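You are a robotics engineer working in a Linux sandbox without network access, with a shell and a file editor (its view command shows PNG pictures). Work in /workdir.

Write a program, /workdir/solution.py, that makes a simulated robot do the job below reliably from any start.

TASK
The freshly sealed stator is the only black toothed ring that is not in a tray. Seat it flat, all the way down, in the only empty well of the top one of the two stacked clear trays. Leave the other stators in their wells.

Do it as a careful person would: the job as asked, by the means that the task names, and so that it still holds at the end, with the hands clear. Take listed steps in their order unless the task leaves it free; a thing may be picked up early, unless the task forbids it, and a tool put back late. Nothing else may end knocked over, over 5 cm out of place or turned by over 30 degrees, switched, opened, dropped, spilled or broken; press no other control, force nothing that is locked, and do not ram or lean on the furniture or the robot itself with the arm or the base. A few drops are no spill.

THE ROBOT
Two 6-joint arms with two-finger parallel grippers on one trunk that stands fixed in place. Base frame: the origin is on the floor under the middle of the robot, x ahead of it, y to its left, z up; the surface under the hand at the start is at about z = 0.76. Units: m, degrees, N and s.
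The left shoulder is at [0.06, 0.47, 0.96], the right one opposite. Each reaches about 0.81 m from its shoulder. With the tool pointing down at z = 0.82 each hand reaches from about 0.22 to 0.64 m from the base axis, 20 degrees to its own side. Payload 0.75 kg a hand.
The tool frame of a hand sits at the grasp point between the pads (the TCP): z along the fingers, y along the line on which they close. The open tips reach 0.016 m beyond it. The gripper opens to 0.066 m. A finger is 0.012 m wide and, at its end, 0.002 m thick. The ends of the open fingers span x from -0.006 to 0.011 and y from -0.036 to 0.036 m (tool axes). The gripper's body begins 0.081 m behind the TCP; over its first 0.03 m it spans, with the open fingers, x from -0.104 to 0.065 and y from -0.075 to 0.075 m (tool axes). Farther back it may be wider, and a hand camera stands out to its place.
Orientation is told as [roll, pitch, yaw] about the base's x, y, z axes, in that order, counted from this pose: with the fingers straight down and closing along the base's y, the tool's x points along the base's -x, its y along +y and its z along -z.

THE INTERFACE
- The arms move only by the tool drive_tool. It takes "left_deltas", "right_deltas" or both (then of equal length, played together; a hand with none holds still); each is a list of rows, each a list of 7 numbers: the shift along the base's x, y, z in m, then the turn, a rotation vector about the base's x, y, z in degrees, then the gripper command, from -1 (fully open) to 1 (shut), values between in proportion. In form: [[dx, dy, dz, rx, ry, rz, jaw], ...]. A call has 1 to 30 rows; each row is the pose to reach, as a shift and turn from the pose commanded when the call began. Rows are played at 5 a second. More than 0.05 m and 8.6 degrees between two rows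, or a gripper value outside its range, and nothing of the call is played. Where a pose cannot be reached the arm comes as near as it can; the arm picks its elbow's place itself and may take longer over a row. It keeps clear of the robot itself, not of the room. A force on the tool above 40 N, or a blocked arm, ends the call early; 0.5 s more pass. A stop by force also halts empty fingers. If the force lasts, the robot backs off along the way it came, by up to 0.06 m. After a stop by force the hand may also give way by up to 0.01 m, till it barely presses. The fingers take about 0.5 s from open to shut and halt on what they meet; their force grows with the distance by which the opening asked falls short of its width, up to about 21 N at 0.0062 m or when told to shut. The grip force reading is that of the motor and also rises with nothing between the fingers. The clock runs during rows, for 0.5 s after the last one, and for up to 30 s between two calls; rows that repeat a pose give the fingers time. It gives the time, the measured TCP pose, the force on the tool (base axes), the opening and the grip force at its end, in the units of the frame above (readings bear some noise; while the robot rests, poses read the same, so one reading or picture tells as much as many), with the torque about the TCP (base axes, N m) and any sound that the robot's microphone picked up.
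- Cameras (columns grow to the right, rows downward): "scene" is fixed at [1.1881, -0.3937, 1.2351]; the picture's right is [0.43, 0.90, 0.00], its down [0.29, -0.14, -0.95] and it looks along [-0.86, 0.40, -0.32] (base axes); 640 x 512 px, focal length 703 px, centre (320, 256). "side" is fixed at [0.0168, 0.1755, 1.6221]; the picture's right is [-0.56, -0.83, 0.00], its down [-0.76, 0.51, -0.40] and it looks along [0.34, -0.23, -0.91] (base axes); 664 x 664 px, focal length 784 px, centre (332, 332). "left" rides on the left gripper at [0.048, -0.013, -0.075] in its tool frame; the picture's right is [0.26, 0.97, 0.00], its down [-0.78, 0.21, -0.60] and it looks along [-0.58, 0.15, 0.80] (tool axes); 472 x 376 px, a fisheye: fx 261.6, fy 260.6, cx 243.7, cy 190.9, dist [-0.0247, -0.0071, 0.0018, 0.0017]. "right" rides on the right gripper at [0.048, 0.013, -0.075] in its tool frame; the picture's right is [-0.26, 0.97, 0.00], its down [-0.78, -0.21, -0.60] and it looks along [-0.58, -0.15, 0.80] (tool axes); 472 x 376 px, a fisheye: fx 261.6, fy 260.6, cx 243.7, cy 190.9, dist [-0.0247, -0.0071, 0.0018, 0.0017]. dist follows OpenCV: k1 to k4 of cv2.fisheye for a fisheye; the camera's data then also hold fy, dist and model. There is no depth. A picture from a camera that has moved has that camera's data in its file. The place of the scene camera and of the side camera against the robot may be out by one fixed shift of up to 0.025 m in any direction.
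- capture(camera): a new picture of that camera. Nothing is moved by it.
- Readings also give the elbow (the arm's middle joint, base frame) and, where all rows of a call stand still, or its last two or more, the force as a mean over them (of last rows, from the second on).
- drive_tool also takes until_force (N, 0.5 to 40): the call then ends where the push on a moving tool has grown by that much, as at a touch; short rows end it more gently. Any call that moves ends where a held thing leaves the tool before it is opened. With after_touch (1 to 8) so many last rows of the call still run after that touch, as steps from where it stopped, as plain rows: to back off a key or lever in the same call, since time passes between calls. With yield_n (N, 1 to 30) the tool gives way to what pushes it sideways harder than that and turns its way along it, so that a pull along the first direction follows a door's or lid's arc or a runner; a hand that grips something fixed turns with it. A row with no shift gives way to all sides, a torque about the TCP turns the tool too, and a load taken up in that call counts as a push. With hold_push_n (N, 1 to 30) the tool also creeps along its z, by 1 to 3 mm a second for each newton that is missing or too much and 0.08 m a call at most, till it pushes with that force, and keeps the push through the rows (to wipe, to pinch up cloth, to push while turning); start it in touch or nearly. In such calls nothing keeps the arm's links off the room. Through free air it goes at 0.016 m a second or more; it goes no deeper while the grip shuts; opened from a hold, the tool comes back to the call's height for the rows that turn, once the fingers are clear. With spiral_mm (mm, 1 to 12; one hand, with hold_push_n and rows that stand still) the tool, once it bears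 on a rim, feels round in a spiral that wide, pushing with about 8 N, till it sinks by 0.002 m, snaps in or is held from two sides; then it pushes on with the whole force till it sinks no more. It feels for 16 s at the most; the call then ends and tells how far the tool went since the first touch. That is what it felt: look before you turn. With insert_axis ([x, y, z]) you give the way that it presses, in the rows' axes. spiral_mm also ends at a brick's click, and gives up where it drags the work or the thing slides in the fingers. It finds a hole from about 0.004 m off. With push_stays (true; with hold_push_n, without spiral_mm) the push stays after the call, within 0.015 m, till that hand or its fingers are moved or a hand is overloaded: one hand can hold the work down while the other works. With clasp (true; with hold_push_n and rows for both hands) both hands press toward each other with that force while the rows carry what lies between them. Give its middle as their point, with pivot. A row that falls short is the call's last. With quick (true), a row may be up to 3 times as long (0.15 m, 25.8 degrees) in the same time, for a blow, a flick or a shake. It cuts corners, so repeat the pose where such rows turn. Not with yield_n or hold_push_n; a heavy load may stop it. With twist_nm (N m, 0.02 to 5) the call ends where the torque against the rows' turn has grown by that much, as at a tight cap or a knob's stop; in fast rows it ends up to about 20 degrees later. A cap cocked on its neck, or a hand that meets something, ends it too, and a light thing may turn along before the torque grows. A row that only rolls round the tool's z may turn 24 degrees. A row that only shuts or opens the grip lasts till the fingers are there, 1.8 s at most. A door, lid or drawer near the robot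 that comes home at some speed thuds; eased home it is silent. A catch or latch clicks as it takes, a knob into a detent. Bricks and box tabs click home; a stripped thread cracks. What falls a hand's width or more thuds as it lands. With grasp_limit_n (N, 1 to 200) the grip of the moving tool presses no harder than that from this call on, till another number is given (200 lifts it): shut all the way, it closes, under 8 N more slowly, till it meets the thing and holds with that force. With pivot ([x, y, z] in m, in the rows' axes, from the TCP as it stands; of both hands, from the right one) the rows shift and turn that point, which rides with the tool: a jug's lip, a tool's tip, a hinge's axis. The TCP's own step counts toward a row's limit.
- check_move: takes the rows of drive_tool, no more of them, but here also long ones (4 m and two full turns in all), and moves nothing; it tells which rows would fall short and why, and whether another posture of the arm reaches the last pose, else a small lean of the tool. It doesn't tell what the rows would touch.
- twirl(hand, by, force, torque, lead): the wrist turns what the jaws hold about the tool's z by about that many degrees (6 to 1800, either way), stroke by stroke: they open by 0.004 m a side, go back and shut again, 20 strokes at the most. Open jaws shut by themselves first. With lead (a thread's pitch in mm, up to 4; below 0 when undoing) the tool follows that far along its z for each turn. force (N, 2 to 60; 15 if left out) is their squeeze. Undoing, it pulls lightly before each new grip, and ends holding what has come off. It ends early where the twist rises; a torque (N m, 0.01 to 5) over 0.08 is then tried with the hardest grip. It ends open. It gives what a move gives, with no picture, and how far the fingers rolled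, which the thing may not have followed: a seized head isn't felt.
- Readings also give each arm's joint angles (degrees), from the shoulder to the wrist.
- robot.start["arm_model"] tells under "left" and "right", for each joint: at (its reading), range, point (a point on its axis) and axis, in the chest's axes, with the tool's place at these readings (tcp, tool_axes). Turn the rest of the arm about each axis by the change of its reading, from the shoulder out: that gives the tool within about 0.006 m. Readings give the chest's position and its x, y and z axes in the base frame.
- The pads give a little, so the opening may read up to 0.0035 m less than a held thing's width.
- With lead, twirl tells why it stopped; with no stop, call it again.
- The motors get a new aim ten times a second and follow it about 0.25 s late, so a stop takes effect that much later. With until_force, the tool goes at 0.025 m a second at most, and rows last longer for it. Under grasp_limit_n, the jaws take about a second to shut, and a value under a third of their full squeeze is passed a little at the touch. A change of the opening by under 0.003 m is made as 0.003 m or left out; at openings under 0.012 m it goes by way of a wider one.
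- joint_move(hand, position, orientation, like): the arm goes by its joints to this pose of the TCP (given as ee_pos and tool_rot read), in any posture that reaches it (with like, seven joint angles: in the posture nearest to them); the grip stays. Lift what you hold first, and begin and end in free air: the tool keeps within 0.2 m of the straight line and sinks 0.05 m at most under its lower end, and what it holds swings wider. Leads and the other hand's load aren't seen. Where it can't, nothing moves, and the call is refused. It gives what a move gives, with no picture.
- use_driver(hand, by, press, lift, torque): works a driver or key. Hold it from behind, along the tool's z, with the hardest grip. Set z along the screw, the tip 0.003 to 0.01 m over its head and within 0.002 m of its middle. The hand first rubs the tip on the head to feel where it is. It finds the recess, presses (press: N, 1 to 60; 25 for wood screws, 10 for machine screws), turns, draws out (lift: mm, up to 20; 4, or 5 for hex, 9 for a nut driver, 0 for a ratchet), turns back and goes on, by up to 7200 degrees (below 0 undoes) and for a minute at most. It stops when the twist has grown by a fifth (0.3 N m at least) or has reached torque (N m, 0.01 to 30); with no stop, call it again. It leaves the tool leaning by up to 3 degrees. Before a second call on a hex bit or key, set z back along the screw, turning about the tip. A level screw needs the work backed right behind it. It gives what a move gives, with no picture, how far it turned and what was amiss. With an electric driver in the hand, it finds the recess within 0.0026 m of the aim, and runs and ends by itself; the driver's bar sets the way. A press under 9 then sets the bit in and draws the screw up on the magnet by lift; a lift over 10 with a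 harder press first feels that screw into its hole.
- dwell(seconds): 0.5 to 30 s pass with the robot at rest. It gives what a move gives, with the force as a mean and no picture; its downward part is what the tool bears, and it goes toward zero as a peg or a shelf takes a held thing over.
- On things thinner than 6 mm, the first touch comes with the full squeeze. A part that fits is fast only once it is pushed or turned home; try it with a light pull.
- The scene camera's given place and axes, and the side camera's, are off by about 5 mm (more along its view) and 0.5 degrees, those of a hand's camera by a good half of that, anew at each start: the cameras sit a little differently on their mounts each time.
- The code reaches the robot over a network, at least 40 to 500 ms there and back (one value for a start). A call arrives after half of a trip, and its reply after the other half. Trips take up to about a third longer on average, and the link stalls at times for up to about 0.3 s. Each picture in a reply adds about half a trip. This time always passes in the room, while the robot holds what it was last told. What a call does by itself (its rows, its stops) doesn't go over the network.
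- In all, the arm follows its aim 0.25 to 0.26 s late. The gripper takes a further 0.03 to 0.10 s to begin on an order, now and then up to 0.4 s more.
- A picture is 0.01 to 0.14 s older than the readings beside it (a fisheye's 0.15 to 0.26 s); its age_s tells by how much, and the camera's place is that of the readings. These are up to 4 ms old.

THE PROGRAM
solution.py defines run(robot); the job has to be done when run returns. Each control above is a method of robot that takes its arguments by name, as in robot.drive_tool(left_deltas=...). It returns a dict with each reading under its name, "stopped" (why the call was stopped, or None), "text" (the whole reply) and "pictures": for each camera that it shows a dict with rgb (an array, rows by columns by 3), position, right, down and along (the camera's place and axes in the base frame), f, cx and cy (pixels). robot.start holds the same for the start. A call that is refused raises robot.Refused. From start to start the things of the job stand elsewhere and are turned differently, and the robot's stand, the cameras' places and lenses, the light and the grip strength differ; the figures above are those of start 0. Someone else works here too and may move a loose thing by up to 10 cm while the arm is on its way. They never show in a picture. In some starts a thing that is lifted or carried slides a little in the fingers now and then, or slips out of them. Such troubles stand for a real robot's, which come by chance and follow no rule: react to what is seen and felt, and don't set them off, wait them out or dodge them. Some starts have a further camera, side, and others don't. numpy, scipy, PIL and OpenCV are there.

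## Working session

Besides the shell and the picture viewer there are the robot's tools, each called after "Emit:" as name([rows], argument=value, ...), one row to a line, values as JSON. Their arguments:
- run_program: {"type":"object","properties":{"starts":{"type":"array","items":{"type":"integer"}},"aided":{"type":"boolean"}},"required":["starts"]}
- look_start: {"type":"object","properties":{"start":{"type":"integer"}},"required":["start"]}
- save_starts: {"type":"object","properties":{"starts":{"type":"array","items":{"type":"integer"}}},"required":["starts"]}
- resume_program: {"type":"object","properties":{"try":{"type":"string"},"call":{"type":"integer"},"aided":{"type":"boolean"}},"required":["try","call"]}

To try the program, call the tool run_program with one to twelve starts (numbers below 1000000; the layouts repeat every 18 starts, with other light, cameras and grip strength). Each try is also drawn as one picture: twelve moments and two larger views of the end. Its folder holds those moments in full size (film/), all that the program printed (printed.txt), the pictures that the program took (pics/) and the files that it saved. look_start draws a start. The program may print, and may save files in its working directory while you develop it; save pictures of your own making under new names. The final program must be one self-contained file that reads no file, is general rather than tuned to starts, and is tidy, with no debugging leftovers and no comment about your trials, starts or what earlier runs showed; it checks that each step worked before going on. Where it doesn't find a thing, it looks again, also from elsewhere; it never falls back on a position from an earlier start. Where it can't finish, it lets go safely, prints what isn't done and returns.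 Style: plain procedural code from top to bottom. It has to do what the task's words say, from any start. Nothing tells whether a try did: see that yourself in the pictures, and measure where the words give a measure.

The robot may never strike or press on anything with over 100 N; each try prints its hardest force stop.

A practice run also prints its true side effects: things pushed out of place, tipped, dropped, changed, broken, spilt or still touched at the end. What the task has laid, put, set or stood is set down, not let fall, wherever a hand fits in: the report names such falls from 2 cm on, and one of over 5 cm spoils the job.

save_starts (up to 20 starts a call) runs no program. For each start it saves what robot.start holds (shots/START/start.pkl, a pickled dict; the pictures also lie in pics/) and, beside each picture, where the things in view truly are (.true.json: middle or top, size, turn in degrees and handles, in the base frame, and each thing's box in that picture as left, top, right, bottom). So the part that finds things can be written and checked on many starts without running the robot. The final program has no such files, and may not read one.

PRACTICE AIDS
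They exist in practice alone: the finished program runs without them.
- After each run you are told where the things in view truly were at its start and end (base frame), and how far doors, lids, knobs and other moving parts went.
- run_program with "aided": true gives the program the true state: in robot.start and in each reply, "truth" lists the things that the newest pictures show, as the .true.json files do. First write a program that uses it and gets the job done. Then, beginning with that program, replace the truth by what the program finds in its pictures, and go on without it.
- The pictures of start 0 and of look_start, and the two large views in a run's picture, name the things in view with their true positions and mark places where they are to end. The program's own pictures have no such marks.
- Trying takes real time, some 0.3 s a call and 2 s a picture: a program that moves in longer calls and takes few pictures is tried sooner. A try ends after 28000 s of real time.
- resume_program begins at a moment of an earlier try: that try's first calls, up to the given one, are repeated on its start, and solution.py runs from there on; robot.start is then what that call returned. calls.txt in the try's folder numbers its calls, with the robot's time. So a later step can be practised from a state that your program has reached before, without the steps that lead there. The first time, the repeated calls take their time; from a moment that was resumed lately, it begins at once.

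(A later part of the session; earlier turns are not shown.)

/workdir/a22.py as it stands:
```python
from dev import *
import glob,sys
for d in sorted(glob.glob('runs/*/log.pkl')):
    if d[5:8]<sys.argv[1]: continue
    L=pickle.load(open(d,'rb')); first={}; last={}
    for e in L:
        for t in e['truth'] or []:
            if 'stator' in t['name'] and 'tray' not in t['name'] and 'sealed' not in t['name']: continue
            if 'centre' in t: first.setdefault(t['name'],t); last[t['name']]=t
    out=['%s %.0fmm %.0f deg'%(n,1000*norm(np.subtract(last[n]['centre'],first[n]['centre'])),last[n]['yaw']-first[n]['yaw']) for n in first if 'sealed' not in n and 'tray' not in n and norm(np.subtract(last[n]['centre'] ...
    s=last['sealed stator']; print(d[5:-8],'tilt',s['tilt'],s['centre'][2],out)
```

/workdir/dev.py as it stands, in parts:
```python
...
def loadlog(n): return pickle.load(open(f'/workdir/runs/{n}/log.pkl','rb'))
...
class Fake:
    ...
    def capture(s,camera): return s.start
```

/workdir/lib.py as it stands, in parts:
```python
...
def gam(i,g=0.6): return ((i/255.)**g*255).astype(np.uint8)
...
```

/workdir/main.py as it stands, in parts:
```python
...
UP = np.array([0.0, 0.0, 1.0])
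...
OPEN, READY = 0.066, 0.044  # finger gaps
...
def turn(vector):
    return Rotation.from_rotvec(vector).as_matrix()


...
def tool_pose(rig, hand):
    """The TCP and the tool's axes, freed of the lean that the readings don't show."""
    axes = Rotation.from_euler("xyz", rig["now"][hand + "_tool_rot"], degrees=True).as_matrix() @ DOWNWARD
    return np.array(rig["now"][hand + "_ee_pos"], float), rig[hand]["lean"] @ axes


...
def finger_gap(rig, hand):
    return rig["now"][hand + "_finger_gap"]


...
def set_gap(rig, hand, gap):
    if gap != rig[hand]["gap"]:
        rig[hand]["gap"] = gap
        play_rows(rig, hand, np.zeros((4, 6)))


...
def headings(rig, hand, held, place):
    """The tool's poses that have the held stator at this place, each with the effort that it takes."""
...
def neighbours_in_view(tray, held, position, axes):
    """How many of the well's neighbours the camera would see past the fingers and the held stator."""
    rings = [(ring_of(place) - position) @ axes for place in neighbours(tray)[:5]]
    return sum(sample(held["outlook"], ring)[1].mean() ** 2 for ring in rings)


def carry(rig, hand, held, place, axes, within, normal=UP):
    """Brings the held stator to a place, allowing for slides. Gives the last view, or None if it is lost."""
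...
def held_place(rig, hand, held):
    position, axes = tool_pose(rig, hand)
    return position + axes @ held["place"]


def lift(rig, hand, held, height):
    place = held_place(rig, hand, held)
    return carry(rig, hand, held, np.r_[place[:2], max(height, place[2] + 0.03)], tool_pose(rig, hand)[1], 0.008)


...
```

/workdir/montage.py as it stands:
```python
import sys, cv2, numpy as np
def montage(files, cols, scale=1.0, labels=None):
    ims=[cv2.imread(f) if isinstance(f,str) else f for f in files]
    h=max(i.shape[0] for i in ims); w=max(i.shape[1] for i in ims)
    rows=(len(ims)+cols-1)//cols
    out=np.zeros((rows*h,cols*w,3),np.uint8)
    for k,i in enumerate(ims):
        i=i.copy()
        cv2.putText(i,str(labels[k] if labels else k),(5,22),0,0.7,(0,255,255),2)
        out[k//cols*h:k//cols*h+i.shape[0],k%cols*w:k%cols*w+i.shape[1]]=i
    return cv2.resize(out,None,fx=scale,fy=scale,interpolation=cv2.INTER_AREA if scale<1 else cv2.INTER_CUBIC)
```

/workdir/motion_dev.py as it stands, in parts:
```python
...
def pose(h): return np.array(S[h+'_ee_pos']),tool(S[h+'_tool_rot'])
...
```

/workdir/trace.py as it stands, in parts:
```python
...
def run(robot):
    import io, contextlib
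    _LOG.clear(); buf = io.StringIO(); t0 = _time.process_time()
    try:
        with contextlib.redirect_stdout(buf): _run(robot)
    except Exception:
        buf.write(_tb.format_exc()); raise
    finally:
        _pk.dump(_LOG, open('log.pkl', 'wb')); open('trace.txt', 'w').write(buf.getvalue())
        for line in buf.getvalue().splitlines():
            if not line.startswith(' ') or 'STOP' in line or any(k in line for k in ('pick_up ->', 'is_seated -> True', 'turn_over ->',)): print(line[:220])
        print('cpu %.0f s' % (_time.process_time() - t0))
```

```bash
cd /workdir; sed -n 1,400p runs/021_start118/trace.txt | cut -c1-175 | grep -v "read_tray\|plan_grip" | sed -n 28,56p; python a22.py 021 | grep -v "tilt 0 0.802 \[\]"; grep -h "pick_up -> .*held" runs/019*/trace.txt runs/02*/trace.txt | sed 's/.*held(\[//; s/\].*//' | awk '{print $3}' | sort -n | tr '\n' ' '
```

```text
      t34 right to [ 0.3222 -0.1055  1.0186] rot [-2.0, -3.0, 0.2] err [1.1 0.2 4.5] [ 0.2  0.  -0.2] F [-9.7, -15.2, -6.3] reach 0.518 
    #5 look right overlook TRUTH [0.289, 0.086, 0.773] yaw -111.0 tilt 0
  overlook -> view 
  sealed_in -> fit([0.2706 0.0904 0.7737] n[-0.3 -4.3] yaw -106 s0.84 c0.58) 
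  find_sealed -> fit([0.2706 0.0904 0.7737] n[-0.3 -4.3] yaw -106 s0.84 c0.58) 
  is_seated -> False off [-128.6  178.4  -26.6]
  choose_hand -> [right, 0.548] 
      t43 right to [0.2693 0.0561 0.8912] rot [2.6, -18.6, 28.5] err [0.2 1.1 2.1] [-0.5  0.2  0.2] F [-5.6, -17.8, -0.4] reach 0.527 
    #6 look right hover TRUTH [0.289, 0.086, 0.773] yaw -111.0 tilt 0
     track fit([0.2831 0.0931 0.773 ] n[-2.8 -2.7] yaw 74 s0.85 c1.00)
  hover -> fit([0.2831 0.0931 0.773 ] n[-2.8 -2.7] yaw 74 s0.85 c1.00) 
      t47 right to [0.2925 0.0683 0.8394] rot [-0.7, -19.1, 28.8] err [-1.8  3.4  1.1] [ 0.4 -0.3  0.7] F [-6.5, -19.4, 2.8] reach 0.539 
      t48 right to [0.2925 0.0683 0.8394] rot [-0.4, -20.0, 29.9] err [ 0.8 -1.4  0.5] [-0.3  0.4 -0.5] F [-5.1, -17.0, 2.1] reach 0.539 
    #7 look right pinch TRUTH [0.289, 0.086, 0.773] yaw -111.0 tilt 0
     track fit([0.283  0.0899 0.7724] n[-2.5 -1.9] yaw 74 s0.84 c0.93)
  glint -> 0.01255022544795007 
      t49 right to [0.2939 0.067  0.8121] rot [-1.5, -18.6, 29.5] err [-1.2  0.6 -0.1] [ 0.5 -0.1  0.3] F [-7.3, -21.7, 2.8] reach 0.538 
    #8 look right pinch TRUTH [0.289, 0.086, 0.773] yaw -111.0 tilt 0
     track fit([0.2826 0.0893 0.7723] n[-2.4 -1. ] yaw 74 s0.84 c0.85)
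      t51 right to [0.2947 0.0674 0.7844] rot [-0.8, -18.9, 29.6] err [ 0.5 -3.4 -4. ] [-1.1  0.  -0.2] F [1.2, 1.9, 5.2] reach 0.540 
    #9 look right pinch TRUTH [0.289, 0.086, 0.773] yaw -111.0 tilt 0
     track fit([0.2824 0.0892 0.7718] n[-2.  -1.7] yaw 75 s0.80 c0.78)
      t52 right to [0.2948 0.0674 0.7835] rot [-1.5, -18.2, 30.1] err [-0.4  3.7  4.5] [0.5 0.  0.2] F [3.4, 8.4, 4.9] reach 0.538 
    #10 look right pinch TRUTH [0.288, 0.085, 0.773] yaw -111.0 tilt 0
     track fit([0.2813 0.0876 0.7707] n[-1.9 -2. ] yaw 75 s0.78 c0.72)
    #11 look right held_stator TRUTH [0.287, 0.079, 0.773] yaw -109.0 tilt 0
     track fit([0.28   0.0826 0.7715] n[-2.6 -3.2] yaw 77 s0.75 c0.67)
  held_stator -> view held([ 4.4 25.2  5.4] n[-13.2  -1.8]) at [0.28   0.0826 0.7715] gap 0.0285
  pinch -> held([ 4.4 25.2  5.4] n[-13.2  -1.8]) 
5.4 8.4 8.6 8.6 8.6 8.8 8.9 8.9 9.3 9.4 9.4 9.4 9.6 9.8 9.8 9.8 9.9 10. 10. 10. 10.1 10.1 10.2 10.3 10.4 10.4 10.4 10.4 10.5 10.6 10.6 10.6 10.6 10.6 10.6 10.7 10.8 10.8 10.9 11. 11. 11.1 11.2 11.3 11.4 11.4 11.5 11.5 11.7 11.7 11.7 11.7 11.9 12. 12.2 12.3 12.3 12.4 12.4 12.5 12.6 12.7 12.8 13. 
```

```bash
cd /workdir; cat > exp5.py <<'EOF'

_put = put_in_well
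_LEFT = [0]
def put_in_well(rig, hand, tray, held):
    if not _LEFT[0]: return _put(rig, hand, tray, held)
    _, _, axes = min(headings(rig, hand, held, tray["well"]), key=lambda pose: pose[0] - neighbours_in_view(tray, held, pose[1] + UP * 0.05, pose[2]))
    if not lift(rig, hand, held, tray["well"][2] + 0.06): return True
    a = held_place(rig, hand, held); b = tray["well"] + UP * 0.06
    dy = _RNG.uniform(0.055, 0.105); k = (a[1] - b[1] - dy) / (a[1] - b[1])
    if k < 0: return _put(rig, hand, tray, held)
    present = tool_pose(rig, hand)[1]
    mid = turn(Rotation.from_matrix(axes @ present.T).as_rotvec() * k) @ present
    if not carry(rig, hand, held, a + (b - a) * k, mid, 0.008): return True
    _LEFT[0] -= 1
    way = (b - a) / norm(b - a) * 0.004
    rig["now"].update(rig["robot"].drive_tool(**{hand + "_deltas": [[*(way * (i + 1)), 0, 0, 0, 1] for i in range(6)]}, grasp_limit_n=1))
    g = finger_gap(rig, hand)
    if g > 0.018: set_gap(rig, hand, 0.034)
    rig["now"].update(rig["robot"].drive_tool(**{hand + "_deltas": [[0, 0, 0, 0, 0, 0, 1 - 2 * rig[hand]["gap"] / OPEN]] * 12}, grasp_limit_n=200))
    T = sum((rig["robot"].capture(camera=c)["truth"] for c in rig["robot"].start["pictures"]), [])
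    print("DROP %.3f gap %.3f" % (dy, g), [(t["centre"], t["tilt"]) for t in T if "sealed" in t["name"]][:1], [(t["centre"], t["yaw"]) for t in T if "tube" in t["name"]][:1])
    return True
_run0 = run
def run(robot):
    global _RNG
    _RNG = np.random.default_rng(int(robot.start["pictures"]["left"]["rgb"].sum()) % 100000)
    _LEFT[0] = 4
    _run0(robot)
EOF
sed -i "s/for k in ('pick_up ->', 'is_seated -> True', 'turn_over ->',))/for k in ('is_seated -> True', 'turn_over ->',))/; s/print(line\[:220\])/print(line[:150]) if 'no hold' not in line else None/" trace.py; cp main.py tmp/main_v5.py; cat main.py exp5.py trace.py > solution.py
```

```text
(no output)
```

Emit:
run_program(starts=[134,135,136,137,138,139], aided=true)

```text
start 134: the program ran to its end; ended at 249 s after 137 calls; force stops 0; side effects: none; picture: runs/022_start134/film.png
truly, at the start (base frame, m): sealed stator middle [0.382, 0.071, 0.773], turned -63.0 degrees; upper tray empty well top [0.45, -0.104, 0.789], turned -90.0 degrees; bare stator middle [0.34, -0.104, 0.802], turned -90.0 degrees; bare stator middle [0.34, -0.225, 0.802], turned -90.0 degrees; bare stator middle [0.338, -0.106, 0.774], turned -109.0 degrees; bare stator middle [0.45, -0.223, 0.802], turned -90.0 degrees; nozzle cap middle [0.52, 0.2, 0.784], turned -90.0 degrees; grooved block middle [0.32, 0.3, 0.765], turned -90.0 degrees; upper stator tray middle [0.504, -0.225, 0.805], turned -90.0 degrees; bare stator middle [0.34, -0.343, 0.802], turned -90.0 degrees; lower stator tray middle [0.503, -0.226, 0.778], turned -90.0 degrees; drip pan middle [0.528, 0.26, 0.768], turned -89.0 degrees; bare stator middle [0.339, -0.346, 0.774], turned 165.0 degrees; bare stator middle [0.45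, -0.343, 0.802], turned -90.0 degrees; bare stator middle [0.56, -0.105, 0.802], turned 160.0 degrees; bare stator middle [0.558, -0.226, 0.802], turned -165.0 degrees
truly, at the end (base frame, m): sealed stator middle [0.448, -0.106, 0.802], turned -23.0 degrees; upper tray empty well top [0.447, -0.105, 0.789], turned -90.0 degrees; bare stator middle [0.339, -0.105, 0.802], turned -90.0 degrees; bare stator middle [0.339, -0.226, 0.802], turned -90.0 degrees; grooved block middle [0.32, 0.3, 0.765], turned -90.0 degrees; bare stator middle [0.338, -0.106, 0.774], turned -109.0 degrees; bare stator middle [0.449, -0.224, 0.802], turned -89.0 degrees; upper stator tray middle [0.503, -0.225, 0.805], turned -90.0 degrees; bare stator middle [0.559, -0.105, 0.802], turned 160.0 degrees; lower stator tray middle [0.503, -0.226, 0.778], turned -90.0 degrees; bare stator middle [0.557, -0.226, 0.802], turned -165.0 degrees; bare stator middle [0.558, -0.105, 0.774], turned -7.0 degrees; bare stator middle [0.34, -0.345, 0.802], turned -89.0 degrees; bare stator middle [0.45, -0.344, 0.802], turned -90.0 degrees; bare stator middle [0.558, -0.225, 0.774], turned 130.0 degrees; rag middle [0.361, 0.499, 0.769], its own corners [[0.281, 0.51, 0.761], [0.29, 0.42, 0.767], [0.449, 0.51, 0.766], [0.427, 0.562, 0.76]], 59% lying open
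DROP 0.059 gap 0.028 [([0.442, -0.092, 0.819], 30)] [([0.612, 0.06, 0.77], 0.0)]
  is_seated -> True off [ 1.4  0.1 -2.9]
Done: the sealed stator lies flat in the well, level with its neighbours.
cpu 54 s

start 135: the program ran to its end; ended at 685 s after 399 calls; force stops 4, the hardest at 40 N; side effects: none; picture: runs/022_start135/film.png
truly, at the start (base frame, m): sealed stator middle [0.264, 0.108, 0.773], turned -134.0 degrees; upper tray empty well top [0.4, -0.104, 0.789], turned -90.0 degrees; bare stator middle [0.29, -0.104, 0.802], turned -90.0 degrees; bare stator middle [0.29, -0.225, 0.802], turned -90.0 degrees; bare stator middle [0.4, -0.223, 0.802], turned -90.0 degrees; bare stator middle [0.288, -0.106, 0.774], turned -109.0 degrees; upper stator tray middle [0.454, -0.225, 0.805], turned -90.0 degrees; nozzle cap middle [0.47, 0.2, 0.784], turned -90.0 degrees; lower stator tray middle [0.453, -0.226, 0.778], turned -90.0 degrees; bare stator middle [0.51, -0.105, 0.802], turned 160.0 degrees; bare stator middle [0.29, -0.343, 0.802], turned -90.0 degrees; grooved block middle [0.27, 0.3, 0.765], turned -90.0 degrees; bare stator middle [0.508, -0.226, 0.802], turned -165.0 degrees; bare stator middle [0.4, -0.343, 0.802], turned -90.0 degrees; drip pan middle [0.478, 0.26, 0.768], turned -89.0 degrees; bare stator middle [0.508, -0.105, 0.774], turned -7.0 degrees
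truly, at the end (base frame, m): sealed stator middle [0.431, -0.06, 0.802], turned -18.0 degrees; upper tray empty well top [0.434, -0.064, 0.789], turned -100.0 degrees; bare stator middle [0.325, -0.046, 0.802], turned -99.0 degrees; grooved block middle [0.27, 0.3, 0.765], turned -90.0 degrees; bare stator middle [0.306, -0.166, 0.802], turned -99.0 degrees; bare stator middle [0.414, -0.181, 0.802], turned -99.0 degrees; bare stator middle [0.322, -0.048, 0.774], turned -118.0 degrees; upper stator tray middle [0.468, -0.192, 0.805], turned -100.0 degrees; bare stator middle [0.543, -0.083, 0.802], turned 151.0 degrees; lower stator tray middle [0.466, -0.193, 0.778], turned -99.0 degrees; bare stator middle [0.521, -0.202, 0.802], turned -175.0 degrees; bare stator middle [0.54, -0.083, 0.774], turned -16.0 degrees; rag middle [0.311, 0.499, 0.769], its own corners [[0.231, 0.51, 0.761], [0.24, 0.42, 0.767], [0.399, 0.51, 0.766], [0.377, 0.562, 0.76]], 59% lying open; bare stator middle [0.286, -0.282, 0.802], turned -99.0 degrees; bare stator middle [0.395, -0.3, 0.802], turned -99.0 degrees; bare stator middle [0.521, -0.202, 0.774], turned 121.0 degrees
truly, parts that move: test button slides from 0 (shut) to 4 (open) mm: -0 at the start, -0 to -0 on the way, -0 at the end
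DROP 0.097 gap 0.028 [([0.334, 0.064, 0.773], 180)] [([0.562, 0.06, 0.77], 0.0)]
  turn_over -> [left, held([ 1.1 25.9 14.3] n[20.8 -6.6])] 
DROP 0.082 gap 0.028 [([0.35, 0.044, 0.773], 180)] [([0.562, 0.06, 0.77], 0.0)]
  turn_over -> [right, held([ 5.  25.3 10.1] n[-13.7  -0.2])] 
  turn_over -> [left, held([ 5.7 25.3 12.4] n[-17.2   1. ])] 
DROP 0.082 gap 0.028 [([0.359, -0.035, 0.827], 53)] [([0.562, 0.06, 0.77], 0.0)]
  turn_over -> [right, held([  3.1 -25.3   9.5] n[-4.6  4.2])] 
STOP t577 in drive/move at [0.4359, -0.0843, 0.8362] F [18.0, 16.4, 3.1]: stopped in row 24 (right hand): the force on the tool passed its limit at 4
STOP t579 in drive/move at [0.4471, -0.0761, 0.8371] F [11.2, 11.6, 2.2]: stopped in row 4 (right hand): the force on the tool passed its limit at 40
STOP t581 in drive/move at [0.4619, -0.0661, 0.8367] F [20.9, 20.5, 4.5]: stopped in row 4 (right hand): the force on the tool passed its limit at 40
DROP 0.089 gap 0.028 [([0.481, -0.037, 0.834], 7)] [([0.562, 0.06, 0.77], 0.0)]
  is_seated -> True off [ 0.7  4.1 -4.3]
Done: the sealed stator lies flat in the well, level with its neighbours.
cpu 100 s

start 136: the program ran to its end; ended at 425 s after 244 calls; force stops 0; side effects: none; picture: runs/022_start136/film.png
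truly, at the start (base frame, m): sealed stator middle [0.374, 0.058, 0.773], turned -111.0 degrees; upper tray empty well top [0.4, -0.104, 0.789], turned -90.0 degrees; bare stator middle [0.29, -0.104, 0.802], turned -90.0 degrees; bare stator middle [0.29, -0.225, 0.802], turned -90.0 degrees; bare stator middle [0.4, -0.223, 0.802], turned -90.0 degrees; bare stator middle [0.288, -0.106, 0.774], turned -109.0 degrees; upper stator tray middle [0.455, -0.224, 0.805], turned -90.0 degrees; lower stator tray middle [0.454, -0.226, 0.778], turned -90.0 degrees; bare stator middle [0.51, -0.105, 0.802], turned 160.0 degrees; bare stator middle [0.29, -0.343, 0.802], turned -90.0 degrees; bare stator middle [0.508, -0.225, 0.802], turned -165.0 degrees; nozzle cap middle [0.47, 0.2, 0.784], turned -90.0 degrees; bare stator middle [0.4, -0.343, 0.802], turned -90.0 degrees; bare stator middle [0.508, -0.105, 0.774], turned -7.0 degrees; bare stator middle [0.289, -0.346, 0.774], turned 165.0 degrees; bare stator middle [0.509, -0.225, 0.774], turned 130.0 degrees
truly, at the end (base frame, m): sealed stator middle [0.315, -0.012, 0.799], turned 180.0 degrees; upper tray empty well top [0.4, -0.104, 0.789], turned -90.0 degrees; grooved block middle [0.27, 0.3, 0.765], turned -90.0 degrees; bare stator middle [0.29, -0.225, 0.802], turned -90.0 degrees; bare stator middle [0.29, -0.343, 0.802], turned -90.0 degrees; bare stator middle [0.29, -0.104, 0.802], turned -90.0 degrees; bare stator middle [0.4, -0.223, 0.802], turned -90.0 degrees; bare stator middle [0.289, -0.346, 0.774], turned 165.0 degrees; rag middle [0.311, 0.499, 0.769], its own corners [[0.231, 0.51, 0.761], [0.24, 0.42, 0.767], [0.399, 0.51, 0.766], [0.377, 0.563, 0.76]], 59% lying open; bare stator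 middle [0.288, -0.106, 0.774], turned -109.0 degrees; nozzle cap middle [0.47, 0.2, 0.784], turned -90.0 degrees; bare stator middle [0.4, -0.343, 0.802], turned -90.0 degrees; drip pan middle [0.477, 0.26, 0.768], turned -88.0 degrees; upper stator tray middle [0.454, -0.225, 0.805], turned -90.0 degrees; bare stator middle [0.399, -0.346, 0.774], turned -144.0 degrees; lower stator tray middle [0.453, -0.226, 0.778], turned -90.0 degrees
DROP 0.077 gap 0.028 [([0.386, 0.053, 0.773], 180)] [([0.562, 0.06, 0.77], 0.0)]
  turn_over -> [left, held([  4.1 -24.9  12.6] n[-14.8  -0.2])] 
DROP 0.088 gap 0.028 [([0.336, 0.058, 0.773], 180)] [([0.562, 0.06, 0.77], 0.0)]
  turn_over -> [left, held([ 4.7 25.5 11.1] n[-16.8  -0.7])] 
DROP 0.084 gap 0.027 [([0.315, -0.012, 0.799], 90)] [([0.562, 0.06, 0.77], 0.0)]
Not done: the sealed stator is nowhere to be seen.
cpu 69 s

start 137: the program ran to its end; ended at 305 s after 202 calls; force stops 0; side effects: none; picture: runs/022_start137/film.png
truly, at the start (base frame, m): sealed stator middle [0.274, 0.115, 0.773], turned 146.0 degrees; upper tray empty well top [0.4, -0.104, 0.789], turned -90.0 degrees; bare stator middle [0.29, -0.104, 0.802], turned -90.0 degrees; bare stator middle [0.288, -0.106, 0.774], turned -109.0 degrees; bare stator middle [0.29, -0.225, 0.802], turned -90.0 degrees; nozzle cap middle [0.47, 0.2, 0.784], turned -90.0 degrees; bare stator middle [0.4, -0.223, 0.802], turned -90.0 degrees; grooved block middle [0.27, 0.3, 0.765], turned -90.0 degrees; drip pan middle [0.478, 0.26, 0.768], turned -89.0 degrees; upper stator tray middle [0.454, -0.225, 0.805], turned -90.0 degrees; bare stator middle [0.51, -0.105, 0.802], turned 160.0 degrees; sealant tube middle [0.562, 0.06, 0.77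], turned 0.0 degrees; lower stator tray middle [0.453, -0.226, 0.778], turned -90.0 degrees; bare stator middle [0.29, -0.343, 0.802], turned -90.0 degrees; bare stator middle [0.508, -0.105, 0.774], turned -7.0 degrees; bare stator middle [0.508, -0.226, 0.802], turned -165.0 degrees
truly, at the end (base frame, m): sealed stator middle [0.399, -0.101, 0.802], turned -127.0 degrees; upper tray empty well top [0.4, -0.104, 0.789], turned -90.0 degrees; bare stator middle [0.29, -0.104, 0.802], turned -90.0 degrees; grooved block middle [0.27, 0.3, 0.765], turned -90.0 degrees; bare stator middle [0.29, -0.225, 0.802], turned -90.0 degrees; bare stator middle [0.4, -0.223, 0.802], turned -90.0 degrees; bare stator middle [0.288, -0.106, 0.774], turned -109.0 degrees; upper stator tray middle [0.454, -0.225, 0.805], turned -90.0 degrees; bare stator middle [0.51, -0.105, 0.802], turned 160.0 degrees; lower stator tray middle [0.453, -0.226, 0.778], turned -90.0 degrees; bare stator middle [0.508, -0.226, 0.802], turned -165.0 degrees; bare stator middle [0.508, -0.105, 0.774], turned -7.0 degrees; rag middle [0.311, 0.499, 0.769], its own corners [[0.231, 0.51, 0.761], [0.24, 0.42, 0.767], [0.399, 0.51, 0.766], [0.377, 0.562, 0.76]], 59% lying open; bare stator middle [0.29, -0.343, 0.802], turned -90.0 degrees; bare stator middle [0.4, -0.343, 0.802], turned -90.0 degrees; bare stator middle [0.509, -0.225, 0.774], turned 130.0 degrees
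truly, parts that move: test button slides from 0 (shut) to 4 (open) mm: -0 at the start, -0 to -0 on the way, -0 at the end
STOP t29 in drive/move at [0.2717, 0.133, 0.8251] F [0.0, -2.7, 0.5]: stopped in row 4 (left hand): the held thing left the tool; the commanded p
DROP 0.100 gap 0.028 [([0.345, 0.056, 0.773], 180)] [([0.562, 0.06, 0.77], 0.0)]
STOP t106 in drive/move at [0.3714, 0.0407, 0.8532] F [-1.6, -2.4, 0.4]: stopped in row 6 (right hand): the held thing left the tool; the commanded 
  turn_over -> [right, None] 
  turn_over -> [left, held([ 4.7 26.2 10.9] n[-17.1  -5.3])] 
STOP t225 in drive/move at [0.3269, 0.0453, 0.8724] F [6.5, 12.0, 1.9]: stopped in row 8 (right hand): the held thing left the tool; the commanded 
STOP t254 in drive/move at [0.3427, 0.0409, 0.8572] F [3.7, 6.6, 1.0]: stopped in row 6 (right hand): the held thing left the tool; the commanded 
DROP 0.056 gap 0.028 [([0.399, -0.101, 0.802], 0)] [([0.562, 0.06, 0.77], 0.0)]
  is_seated -> True off [ 1.8  3.4 -3.5]
Done: the sealed stator lies flat in the well, level with its neighbours.
cpu 53 s

start 138: the program ran to its end; ended at 123 s after 82 calls; force stops 0; side effects: none; picture: runs/022_start138/film.png
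truly, at the start (base frame, m): sealed stator middle [0.305, 0.155, 0.773], turned -166.0 degrees; upper tray empty well top [0.45, -0.104, 0.789], turned -90.0 degrees; bare stator middle [0.34, -0.104, 0.802], turned -90.0 degrees; bare stator middle [0.338, -0.106, 0.774], turned -109.0 degrees; bare stator middle [0.34, -0.225, 0.802], turned -90.0 degrees; bare stator middle [0.45, -0.223, 0.802], turned -90.0 degrees; grooved block middle [0.32, 0.3, 0.765], turned -90.0 degrees; upper stator tray middle [0.504, -0.225, 0.805], turned -90.0 degrees; bare stator middle [0.56, -0.105, 0.802], turned 160.0 degrees; nozzle cap middle [0.52, 0.2, 0.784], turned -90.0 degrees; lower stator tray middle [0.503, -0.226, 0.778], turned -90.0 degrees; bare stator middle [0.558, -0.105, 0.774], turned -7.0 degrees; drip pan middle [0.528, 0.26, 0.768], turned -89.0 degrees; bare stator middle [0.34, -0.343, 0.802], turned -90.0 degrees; bare stator middle [0.558, -0.226, 0.802], turned -165.0 degrees; bare stator middle [0.45, -0.343, 0.802], turned -90.0 degrees
truly, at the end (base frame, m): sealed stator middle [0.451, -0.105, 0.802], turned 149.0 degrees; upper tray empty well top [0.448, -0.106, 0.789], turned -90.0 degrees; bare stator middle [0.338, -0.106, 0.802], turned -89.0 degrees; bare stator middle [0.339, -0.227, 0.802], turned -90.0 degrees; bare stator middle [0.449, -0.224, 0.802], turned -90.0 degrees; bare stator middle [0.338, -0.106, 0.774], turned -109.0 degrees; grooved block middle [0.32, 0.3, 0.765], turned -90.0 degrees; upper stator tray middle [0.503, -0.226, 0.805], turned -90.0 degrees; bare stator middle [0.558, -0.105, 0.802], turned 160.0 degrees; lower stator tray middle [0.503, -0.226, 0.778], turned -90.0 degrees; bare stator middle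 [0.557, -0.226, 0.802], turned -165.0 degrees; bare stator middle [0.558, -0.105, 0.774], turned -7.0 degrees; bare stator middle [0.34, -0.345, 0.802], turned -90.0 degrees; bare stator middle [0.559, -0.225, 0.774], turned 130.0 degrees; bare stator middle [0.45, -0.344, 0.802], turned -90.0 degrees; rag middle [0.361, 0.499, 0.769], its own corners [[0.281, 0.51, 0.761], [0.29, 0.42, 0.767], [0.449, 0.51, 0.766], [0.427, 0.562, 0.76]], 59% lying open
DROP 0.073 gap 0.029 [([0.419, -0.049, 0.836], 0)] [([0.612, 0.06, 0.77], 0.0)]
  is_seated -> True off [ 4.6  1.7 -2.3]
Done: the sealed stator lies flat in the well, level with its neighbours.
cpu 31 s

start 139: the program ran to its end; ended at 88 s after 64 calls; force stops 0; side effects: none; picture: runs/022_start139/film.png
truly, at the start (base frame, m): sealed stator middle [0.268, -0.002, 0.773], turned 123.0 degrees; upper tray empty well top [0.4, -0.154, 0.789], turned -90.0 degrees; nozzle cap middle [0.47, 0.15, 0.784], turned -90.0 degrees; bare stator middle [0.29, -0.154, 0.802], turned -90.0 degrees; bare stator middle [0.29, -0.275, 0.802], turned -90.0 degrees; bare stator middle [0.4, -0.273, 0.802], turned -90.0 degrees; bare stator middle [0.288, -0.156, 0.774], turned -109.0 degrees; sealant tube middle [0.562, 0.01, 0.77], turned 0.0 degrees; drip pan middle [0.478, 0.21, 0.768], turned -89.0 degrees; grooved block middle [0.27, 0.25, 0.765], turned -90.0 degrees; upper stator tray middle [0.454, -0.275, 0.805], turned -90.0 degrees; bare stator middle [0.51, -0.155, 0.802], turned 160.0 degrees; bare stator middle [0.508, -0.155, 0.774], turned -7.0 degrees; bare stator middle [0.29, -0.393, 0.802], turned -90.0 degrees; lower stator tray middle [0.453, -0.276, 0.778], turned -90.0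 degrees; bare stator middle [0.508, -0.276, 0.802], turned -165.0 degrees
truly, at the end (base frame, m): sealed stator middle [0.397, -0.154, 0.802], turned 19.0 degrees; upper tray empty well top [0.396, -0.158, 0.789], turned -89.0 degrees; bare stator middle [0.288, -0.157, 0.802], turned -89.0 degrees; bare stator middle [0.289, -0.278, 0.802], turned -89.0 degrees; bare stator middle [0.399, -0.275, 0.802], turned -89.0 degrees; grooved block middle [0.27, 0.25, 0.765], turned -90.0 degrees; bare stator middle [0.288, -0.156, 0.774], turned -109.0 degrees; upper stator tray middle [0.453, -0.277, 0.805], turned -89.0 degrees; bare stator middle [0.507, -0.156, 0.802], turned 161.0 degrees; rag middle [0.311, 0.449, 0.769], its own corners [[0.231, 0.46, 0.761], [0.24, 0.37, 0.767], [0.399, 0.46, 0.766], [0.377, 0.512, 0.76]], 59% lying open; lower stator tray middle [0.453, -0.276, 0.778], turned -90.0 degrees; bare stator middle [0.507, -0.277, 0.802], turned -164.0 degrees; bare stator middle [0.508, -0.155, 0.774], turned -7.0 degrees; bare stator middle [0.29, -0.396, 0.802], turned -89.0 degrees; bare stator middle [0.4, -0.395, 0.802], turned -89.0 degrees; bare stator middle [0.508, -0.275, 0.774], turned 130.0 degrees
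truly, parts that move: test button slides from 0 (shut) to 4 (open) mm: -0 at the start, -0 to -0 on the way, -0 at the end
DROP 0.069 gap 0.028 [([0.352, -0.101, 0.836], 2)] [([0.562, 0.01, 0.77], 0.0)]
  is_seated -> True off [ 1.1  3.2 -2.2]
Done: the sealed stator lies flat in the well, level with its neighbours.
cpu 26 s
```

```bash
cd /workdir; T=runs/022_start135/trace.txt; n=$(grep -n "STOP t577" $T | cut -d: -f1); sed -n "$((n-42)),$((n+16))p" $T | grep -v "read_tray\|plan_grip -> None" | cut -c1-185
```

```text
     track fit([ 0.4326 -0.001   0.9772] n[-0.9 88.1] yaw -178 s0.67 c0.67)
  held_stator -> view held([  1.8 -25.8  12.8] n[0.8 4.2]) at [ 0.4326 -0.001   0.9772] gap 0.0267
      t540 right to [ 0.3935 -0.1184  1.0024] rot [85.7, 1.1, -20.0] err [-1.9 -3.1 11.9] [ 0.  -2.1 -0.1] F [-8.4, -7.1, 3.9] reach 0.315 
      t541 right to [ 0.3935 -0.1184  1.0024] rot [86.5, -1.3, -20.2] err [-0.2  0.5 -2.6] [0.1 0.4 0.2] F [10.8, 7.7, -7.6] reach 0.315 
    #95 look right take_over TRUTH [0.432, 0.002, 0.983] yaw 178.0 tilt 91
     track fit([0.4266 0.0189 1.0004] n[  0.3 -84.4] yaw 0 s0.51 c1.00)
     track None
     track None
     track fit([0.4186 0.0074 1.0026] n[  6.1 -82.7] yaw -169 s0.46 c1.00)
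     track None
     track None
     track None
     track None
     track None
      t546 right to [ 0.4273 -0.0502  1.0188] rot [90.8, 3.5, -19.8] err [-0.1 -1.4  6. ] [-0.  -0.8  0.1] F [-9.4, -9.7, 1.6] reach 0.382 
      t547 right to [ 0.4273 -0.0502  1.0188] rot [91.0, 2.6, -19.5] err [ 0.2 -0.5  1.1] [ 0.1  0.2 -0.2] F [-0.8, 0.8, -9.1] reach 0.382 
    #96 look right pinch TRUTH [0.433, 0.002, 0.986] yaw 178.0 tilt 90
     track fit([0.4291 0.016  0.9968] n[ -2.1 -86.1] yaw -2 s0.56 c0.94)
  glint -> 0.01051036493405176 
      t549 right to [ 0.4275 -0.0253  1.0195] rot [89.1, 0.7, -22.0] err [-0.4  0.6  0.2] [ 0.2  0.2 -0.1] F [-9.8, -11.0, 2.3] reach 0.394 
    #97 look right pinch TRUTH [0.433, 0.002, 0.986] yaw 178.0 tilt 90
     track fit([0.4294 0.0148 0.9957] n[ -1.7 -86. ] yaw -2 s0.59 c0.86)
      t551 right to [0.429  0.0013 1.0199] rot [89.4, 1.5, -22.1] err [-0.8  0.2  1. ] [ 0.  -0.3  0.4] F [-9.8, -12.4, 3.3] reach 0.414 
    #98 look right pinch TRUTH [0.433, 0.002, 0.987] yaw 178.0 tilt 90
     track fit([0.4301 0.0134 0.9948] n[ -2.4 -86.8] yaw -2 s0.60 c0.75)
    #99 look right held_stator TRUTH [0.432, 0.003, 0.987] yaw 171.0 tilt 89
     track fit([0.4289 0.0138 0.9953] n[ -6.1 -83.9] yaw -6 s0.58 c0.69)
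  held_stator -> view held([  5.  -25.4   8.5] n[-15.9   3.2]) at [0.4289 0.0138 0.9953] gap 0.0279
  pinch -> held([  5.  -25.4   8.5] n[-15.9   3.2]) 
  take_over -> held([  5.  -25.4   8.5] n[-15.9   3.2]) 
      t558 left to [0.4367 0.1037 0.9642] rot [-88.1, 0.1, 0.1] err [ 1.9  0.9 -1.9] [ 0.1 -0.4  0. ] F [14.5, -8.3, -7.2] reach 0.412 
      t562 left to [0.27 0.3  1.  ] rot [-1.1, 0.6, -1.9] err [ -0.6   1.4 -15.7] [ 1.1 -0.6  1.9] F [10.6, -7.9, 1.9] reach 0.361 
      t564 left to [0.27 0.3  1.  ] rot [0.6, 0.6, -0.3] err [0.  0.2 3.4] [-0.6 -0.6  0.3] F [1.7, -0.5, 6.5] reach 0.361 
      t569 right to [ 0.3322 -0.1751  0.9909] rot [-0.8, -14.8, 1.4] err [ 2.   5.3 -3.9] [ 0.3 -0.7 -0.8] F [-6.4, -11.1, -0.7] reach 0.421 
    #100 look right held_stator TRUTH [0.324, -0.199, 0.985] yaw -175.0 tilt 8
     track fit([ 0.3303 -0.2051  0.9836] n[-10.7   1.2] yaw 3 s0.72 c0.66)
  held_stator -> view held([  3.1 -25.3   9.5] n[-4.6  4.2]) at [ 0.3303 -0.2051  0.9836] gap 0.0269
  turn_over -> [right, held([  3.1 -25.3   9.5] n[-4.6  4.2])] 
      t571 right to [ 0.3323 -0.1806  1.0251] rot [0.6, -4.2, 0.6] err [-0.3 -1.4 -0.2] [-0.   0.  -0.1] F [-12.1, -11.3, -8.8] reach 0.459 
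    #101 look right held_stator TRUTH [0.326, -0.197, 1.016] yaw -175.0 tilt 2
     track fit([ 0.331  -0.2039  1.0139] n[-0.   0.1] yaw 3 s0.70 c0.66)
  held_stator -> view held([  2.7 -25.4   9.3] n[-4.6  4.3]) at [ 0.331  -0.2039  1.0139] gap 0.0269
STOP t577 in drive/move at [0.4359, -0.0843, 0.8362] F [18.0, 16.4, 3.1]: stopped in row 24 (right hand): the force on the tool passed its limit at 4
      t577 right to [ 0.472  -0.0452  0.7275] rot [0.8, -4.6, 123.4] err [  36.1   39.1 -108.7] [-6.7  0.6 52.1] F [18.0, 16.4, 3.1] reach 0.615 stop
    #102 look right held_stator TRUTH [0.456, -0.066, 0.834] yaw -51.0 tilt 10
     track fit([ 0.4574 -0.0716  0.8321] n[ -7.4 -11.1] yaw 127 s0.69 c0.65)
  held_stator -> view held([  1.9 -24.8   4.6] n[-2.1 10.8]) at [ 0.4574 -0.0716  0.8321] gap 0.0272
STOP t579 in drive/move at [0.4471, -0.0761, 0.8371] F [11.2, 11.6, 2.2]: stopped in row 4 (right hand): the force on the tool passed its limit at 40
      t579 right to [ 0.4723 -0.044   0.7253] rot [1.2, -3.0, 132.3] err [  25.2   32.1 -111.8] [-12.8   2.6  43. ] F [11.2, 11.6, 2.2] reach 0.628 stop
    #103 look right held_stator TRUTH [0.464, -0.054, 0.835] yaw -42.0 tilt 10
     track fit([ 0.4663 -0.0601  0.8339] n[ -6.4 -11.2] yaw 137 s0.66 c0.64)
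  held_stator -> view held([  1.5 -24.9   3.8] n[-1.4 10.8]) at [ 0.4663 -0.0601  0.8339] gap 0.027
STOP t581 in drive/move at [0.4619, -0.0661, 0.8367] F [20.9, 20.5, 4.5]: stopped in row 4 (right hand): the force on the tool passed its limit at 40
      t581 right to [ 0.4725 -0.0444  0.7245] rot [2.0, -0.5, 142.9] err [  10.6   21.7 -112.2] [-11.7   3.4  32.2] F [20.9, 20.5, 4.5] reach 0.626 stop
    #104 look right held_stator TRUTH [0.475, -0.041, 0.834] yaw -31.0 tilt 9
     track fit([ 0.4778 -0.0476  0.8338] n[ -5.5 -11.2] yaw 147 s0.69 c0.64)
  held_stator -> view held([  1.7 -24.3   3.4] n[ 0.  11.2]) at [ 0.4778 -0.0476  0.8338] gap 0.0272
DROP 0.089 gap 0.028 [([0.481, -0.037, 0.834], 7)] [([0.562, 0.06, 0.77], 0.0)]
  put_in_well -> True 
```

```bash
cd /workdir; T=runs/022_start135/trace.txt; grep -n "glint\|DROP\|turn_over\|take_over ->\|put_in_well\|lower ->" $T | cut -c1-110 | sed -n 1,40p; grep -B2 "glint" $T | grep TRUTH | sed 's/.*look//' | sed -n 4,9p; python - <<'EOF'
from dev import *
L=loadlog('022_start136'); n=len(L)
idx=[i for i,e in enumerate(L) if e['tag'] in('overlook','find_sealed')][-14:]
print([(i,L[i]['cam']) for i in idx])
ims=[cv2.resize(np.ascontiguousarray(lib.gam(L[i]['pic']['rgb'][:,:,::-1],0.8)),(472,376)) for i in idx[:9]]
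cv2.imwrite('tmp/m.png',montage(ims,3,1,['%d %s'%(i,L[i]['cam']) for i in idx[:9]]))
EOF
```

```text
24:  glint -> 0.011167709577443872 
55:  glint -> 0.013639964829957336 
77:  lower -> None 
100:  glint -> 0.01073347907629039 
120:DROP 0.097 gap 0.028 [([0.334, 0.064, 0.773], 180)] [([0.562, 0.06, 0.77], 0.0)]
121:  put_in_well -> True 
142:  glint -> 0.001887966130213998 
186:  glint -> 0.006054970661131638 
197:  take_over -> held([ 2.3 25.  11.4] n[20. -0.]) 
204:  turn_over -> [left, held([ 1.1 25.9 14.3] n[20.8 -6.6])] 
216:  lower -> None 
240:  glint -> 0.010995463845234475 
261:DROP 0.082 gap 0.028 [([0.35, 0.044, 0.773], 180)] [([0.562, 0.06, 0.77], 0.0)]
262:  put_in_well -> True 
283:  glint -> 0.0015344746575500572 
322:  take_over -> None 
329:  turn_over -> [right, held([ 5.  25.3 10.1] n[-13.7  -0.2])] 
342:  lower -> None 
364:  glint -> 0.0013730140375645932 
405:  glint -> 0.009760981672871517 
422:  take_over -> held([ 3.7 25.  11.4] n[-20.  -0.]) 
430:  turn_over -> [left, held([ 5.7 25.3 12.4] n[-17.2   1. ])] 
441:  lower -> None 
465:  glint -> 0.010183958043003784 
486:DROP 0.082 gap 0.028 [([0.359, -0.035, 0.827], 53)] [([0.562, 0.06, 0.77], 0.0)]
487:  put_in_well -> True 
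512:  glint -> 0.001588710270495171 
553:  glint -> 0.01051036493405176 
564:  take_over -> held([  5.  -25.4   8.5] n[-15.9   3.2]) 
572:  turn_over -> [right, held([  3.1 -25.3   9.5] n[-4.6  4.2])] 
592:DROP 0.089 gap 0.028 [([0.481, -0.037, 0.834], 7)] [([0.562, 0.06, 0.77], 0.0)]
593:  put_in_well -> True 
636:  glint -> 0.013135902615812965 
665:  lower -> None 
669:  put_in_well -> True 
 right pinch TRUTH [0.334, 0.064, 0.773] yaw -180.0 tilt 180
 left pinch TRUTH [0.438, -0.005, 0.976] yaw 174.0 tilt 95
 right pinch TRUTH [0.301, 0.043, 0.773] yaw -54.0 tilt 0
 right pinch TRUTH [0.35, 0.044, 0.773] yaw 105.0 tilt 180
 right pinch TRUTH [0.292, 0.047, 0.773] yaw 112.0 tilt 180
 left pinch TRUTH [0.44, -0.006, 0.978] yaw 2.0 tilt 97
[(61, 'right'), (62, 'left'), (63, 'scene'), (64, 'side'), (65, 'left'), (66, 'right'), (67, 'left'), (68, 'right'), (69, 'left'), (70, 'right'), (71, 'left'), (72, 'right'), (73, 'left'), (74, 'right')]
```

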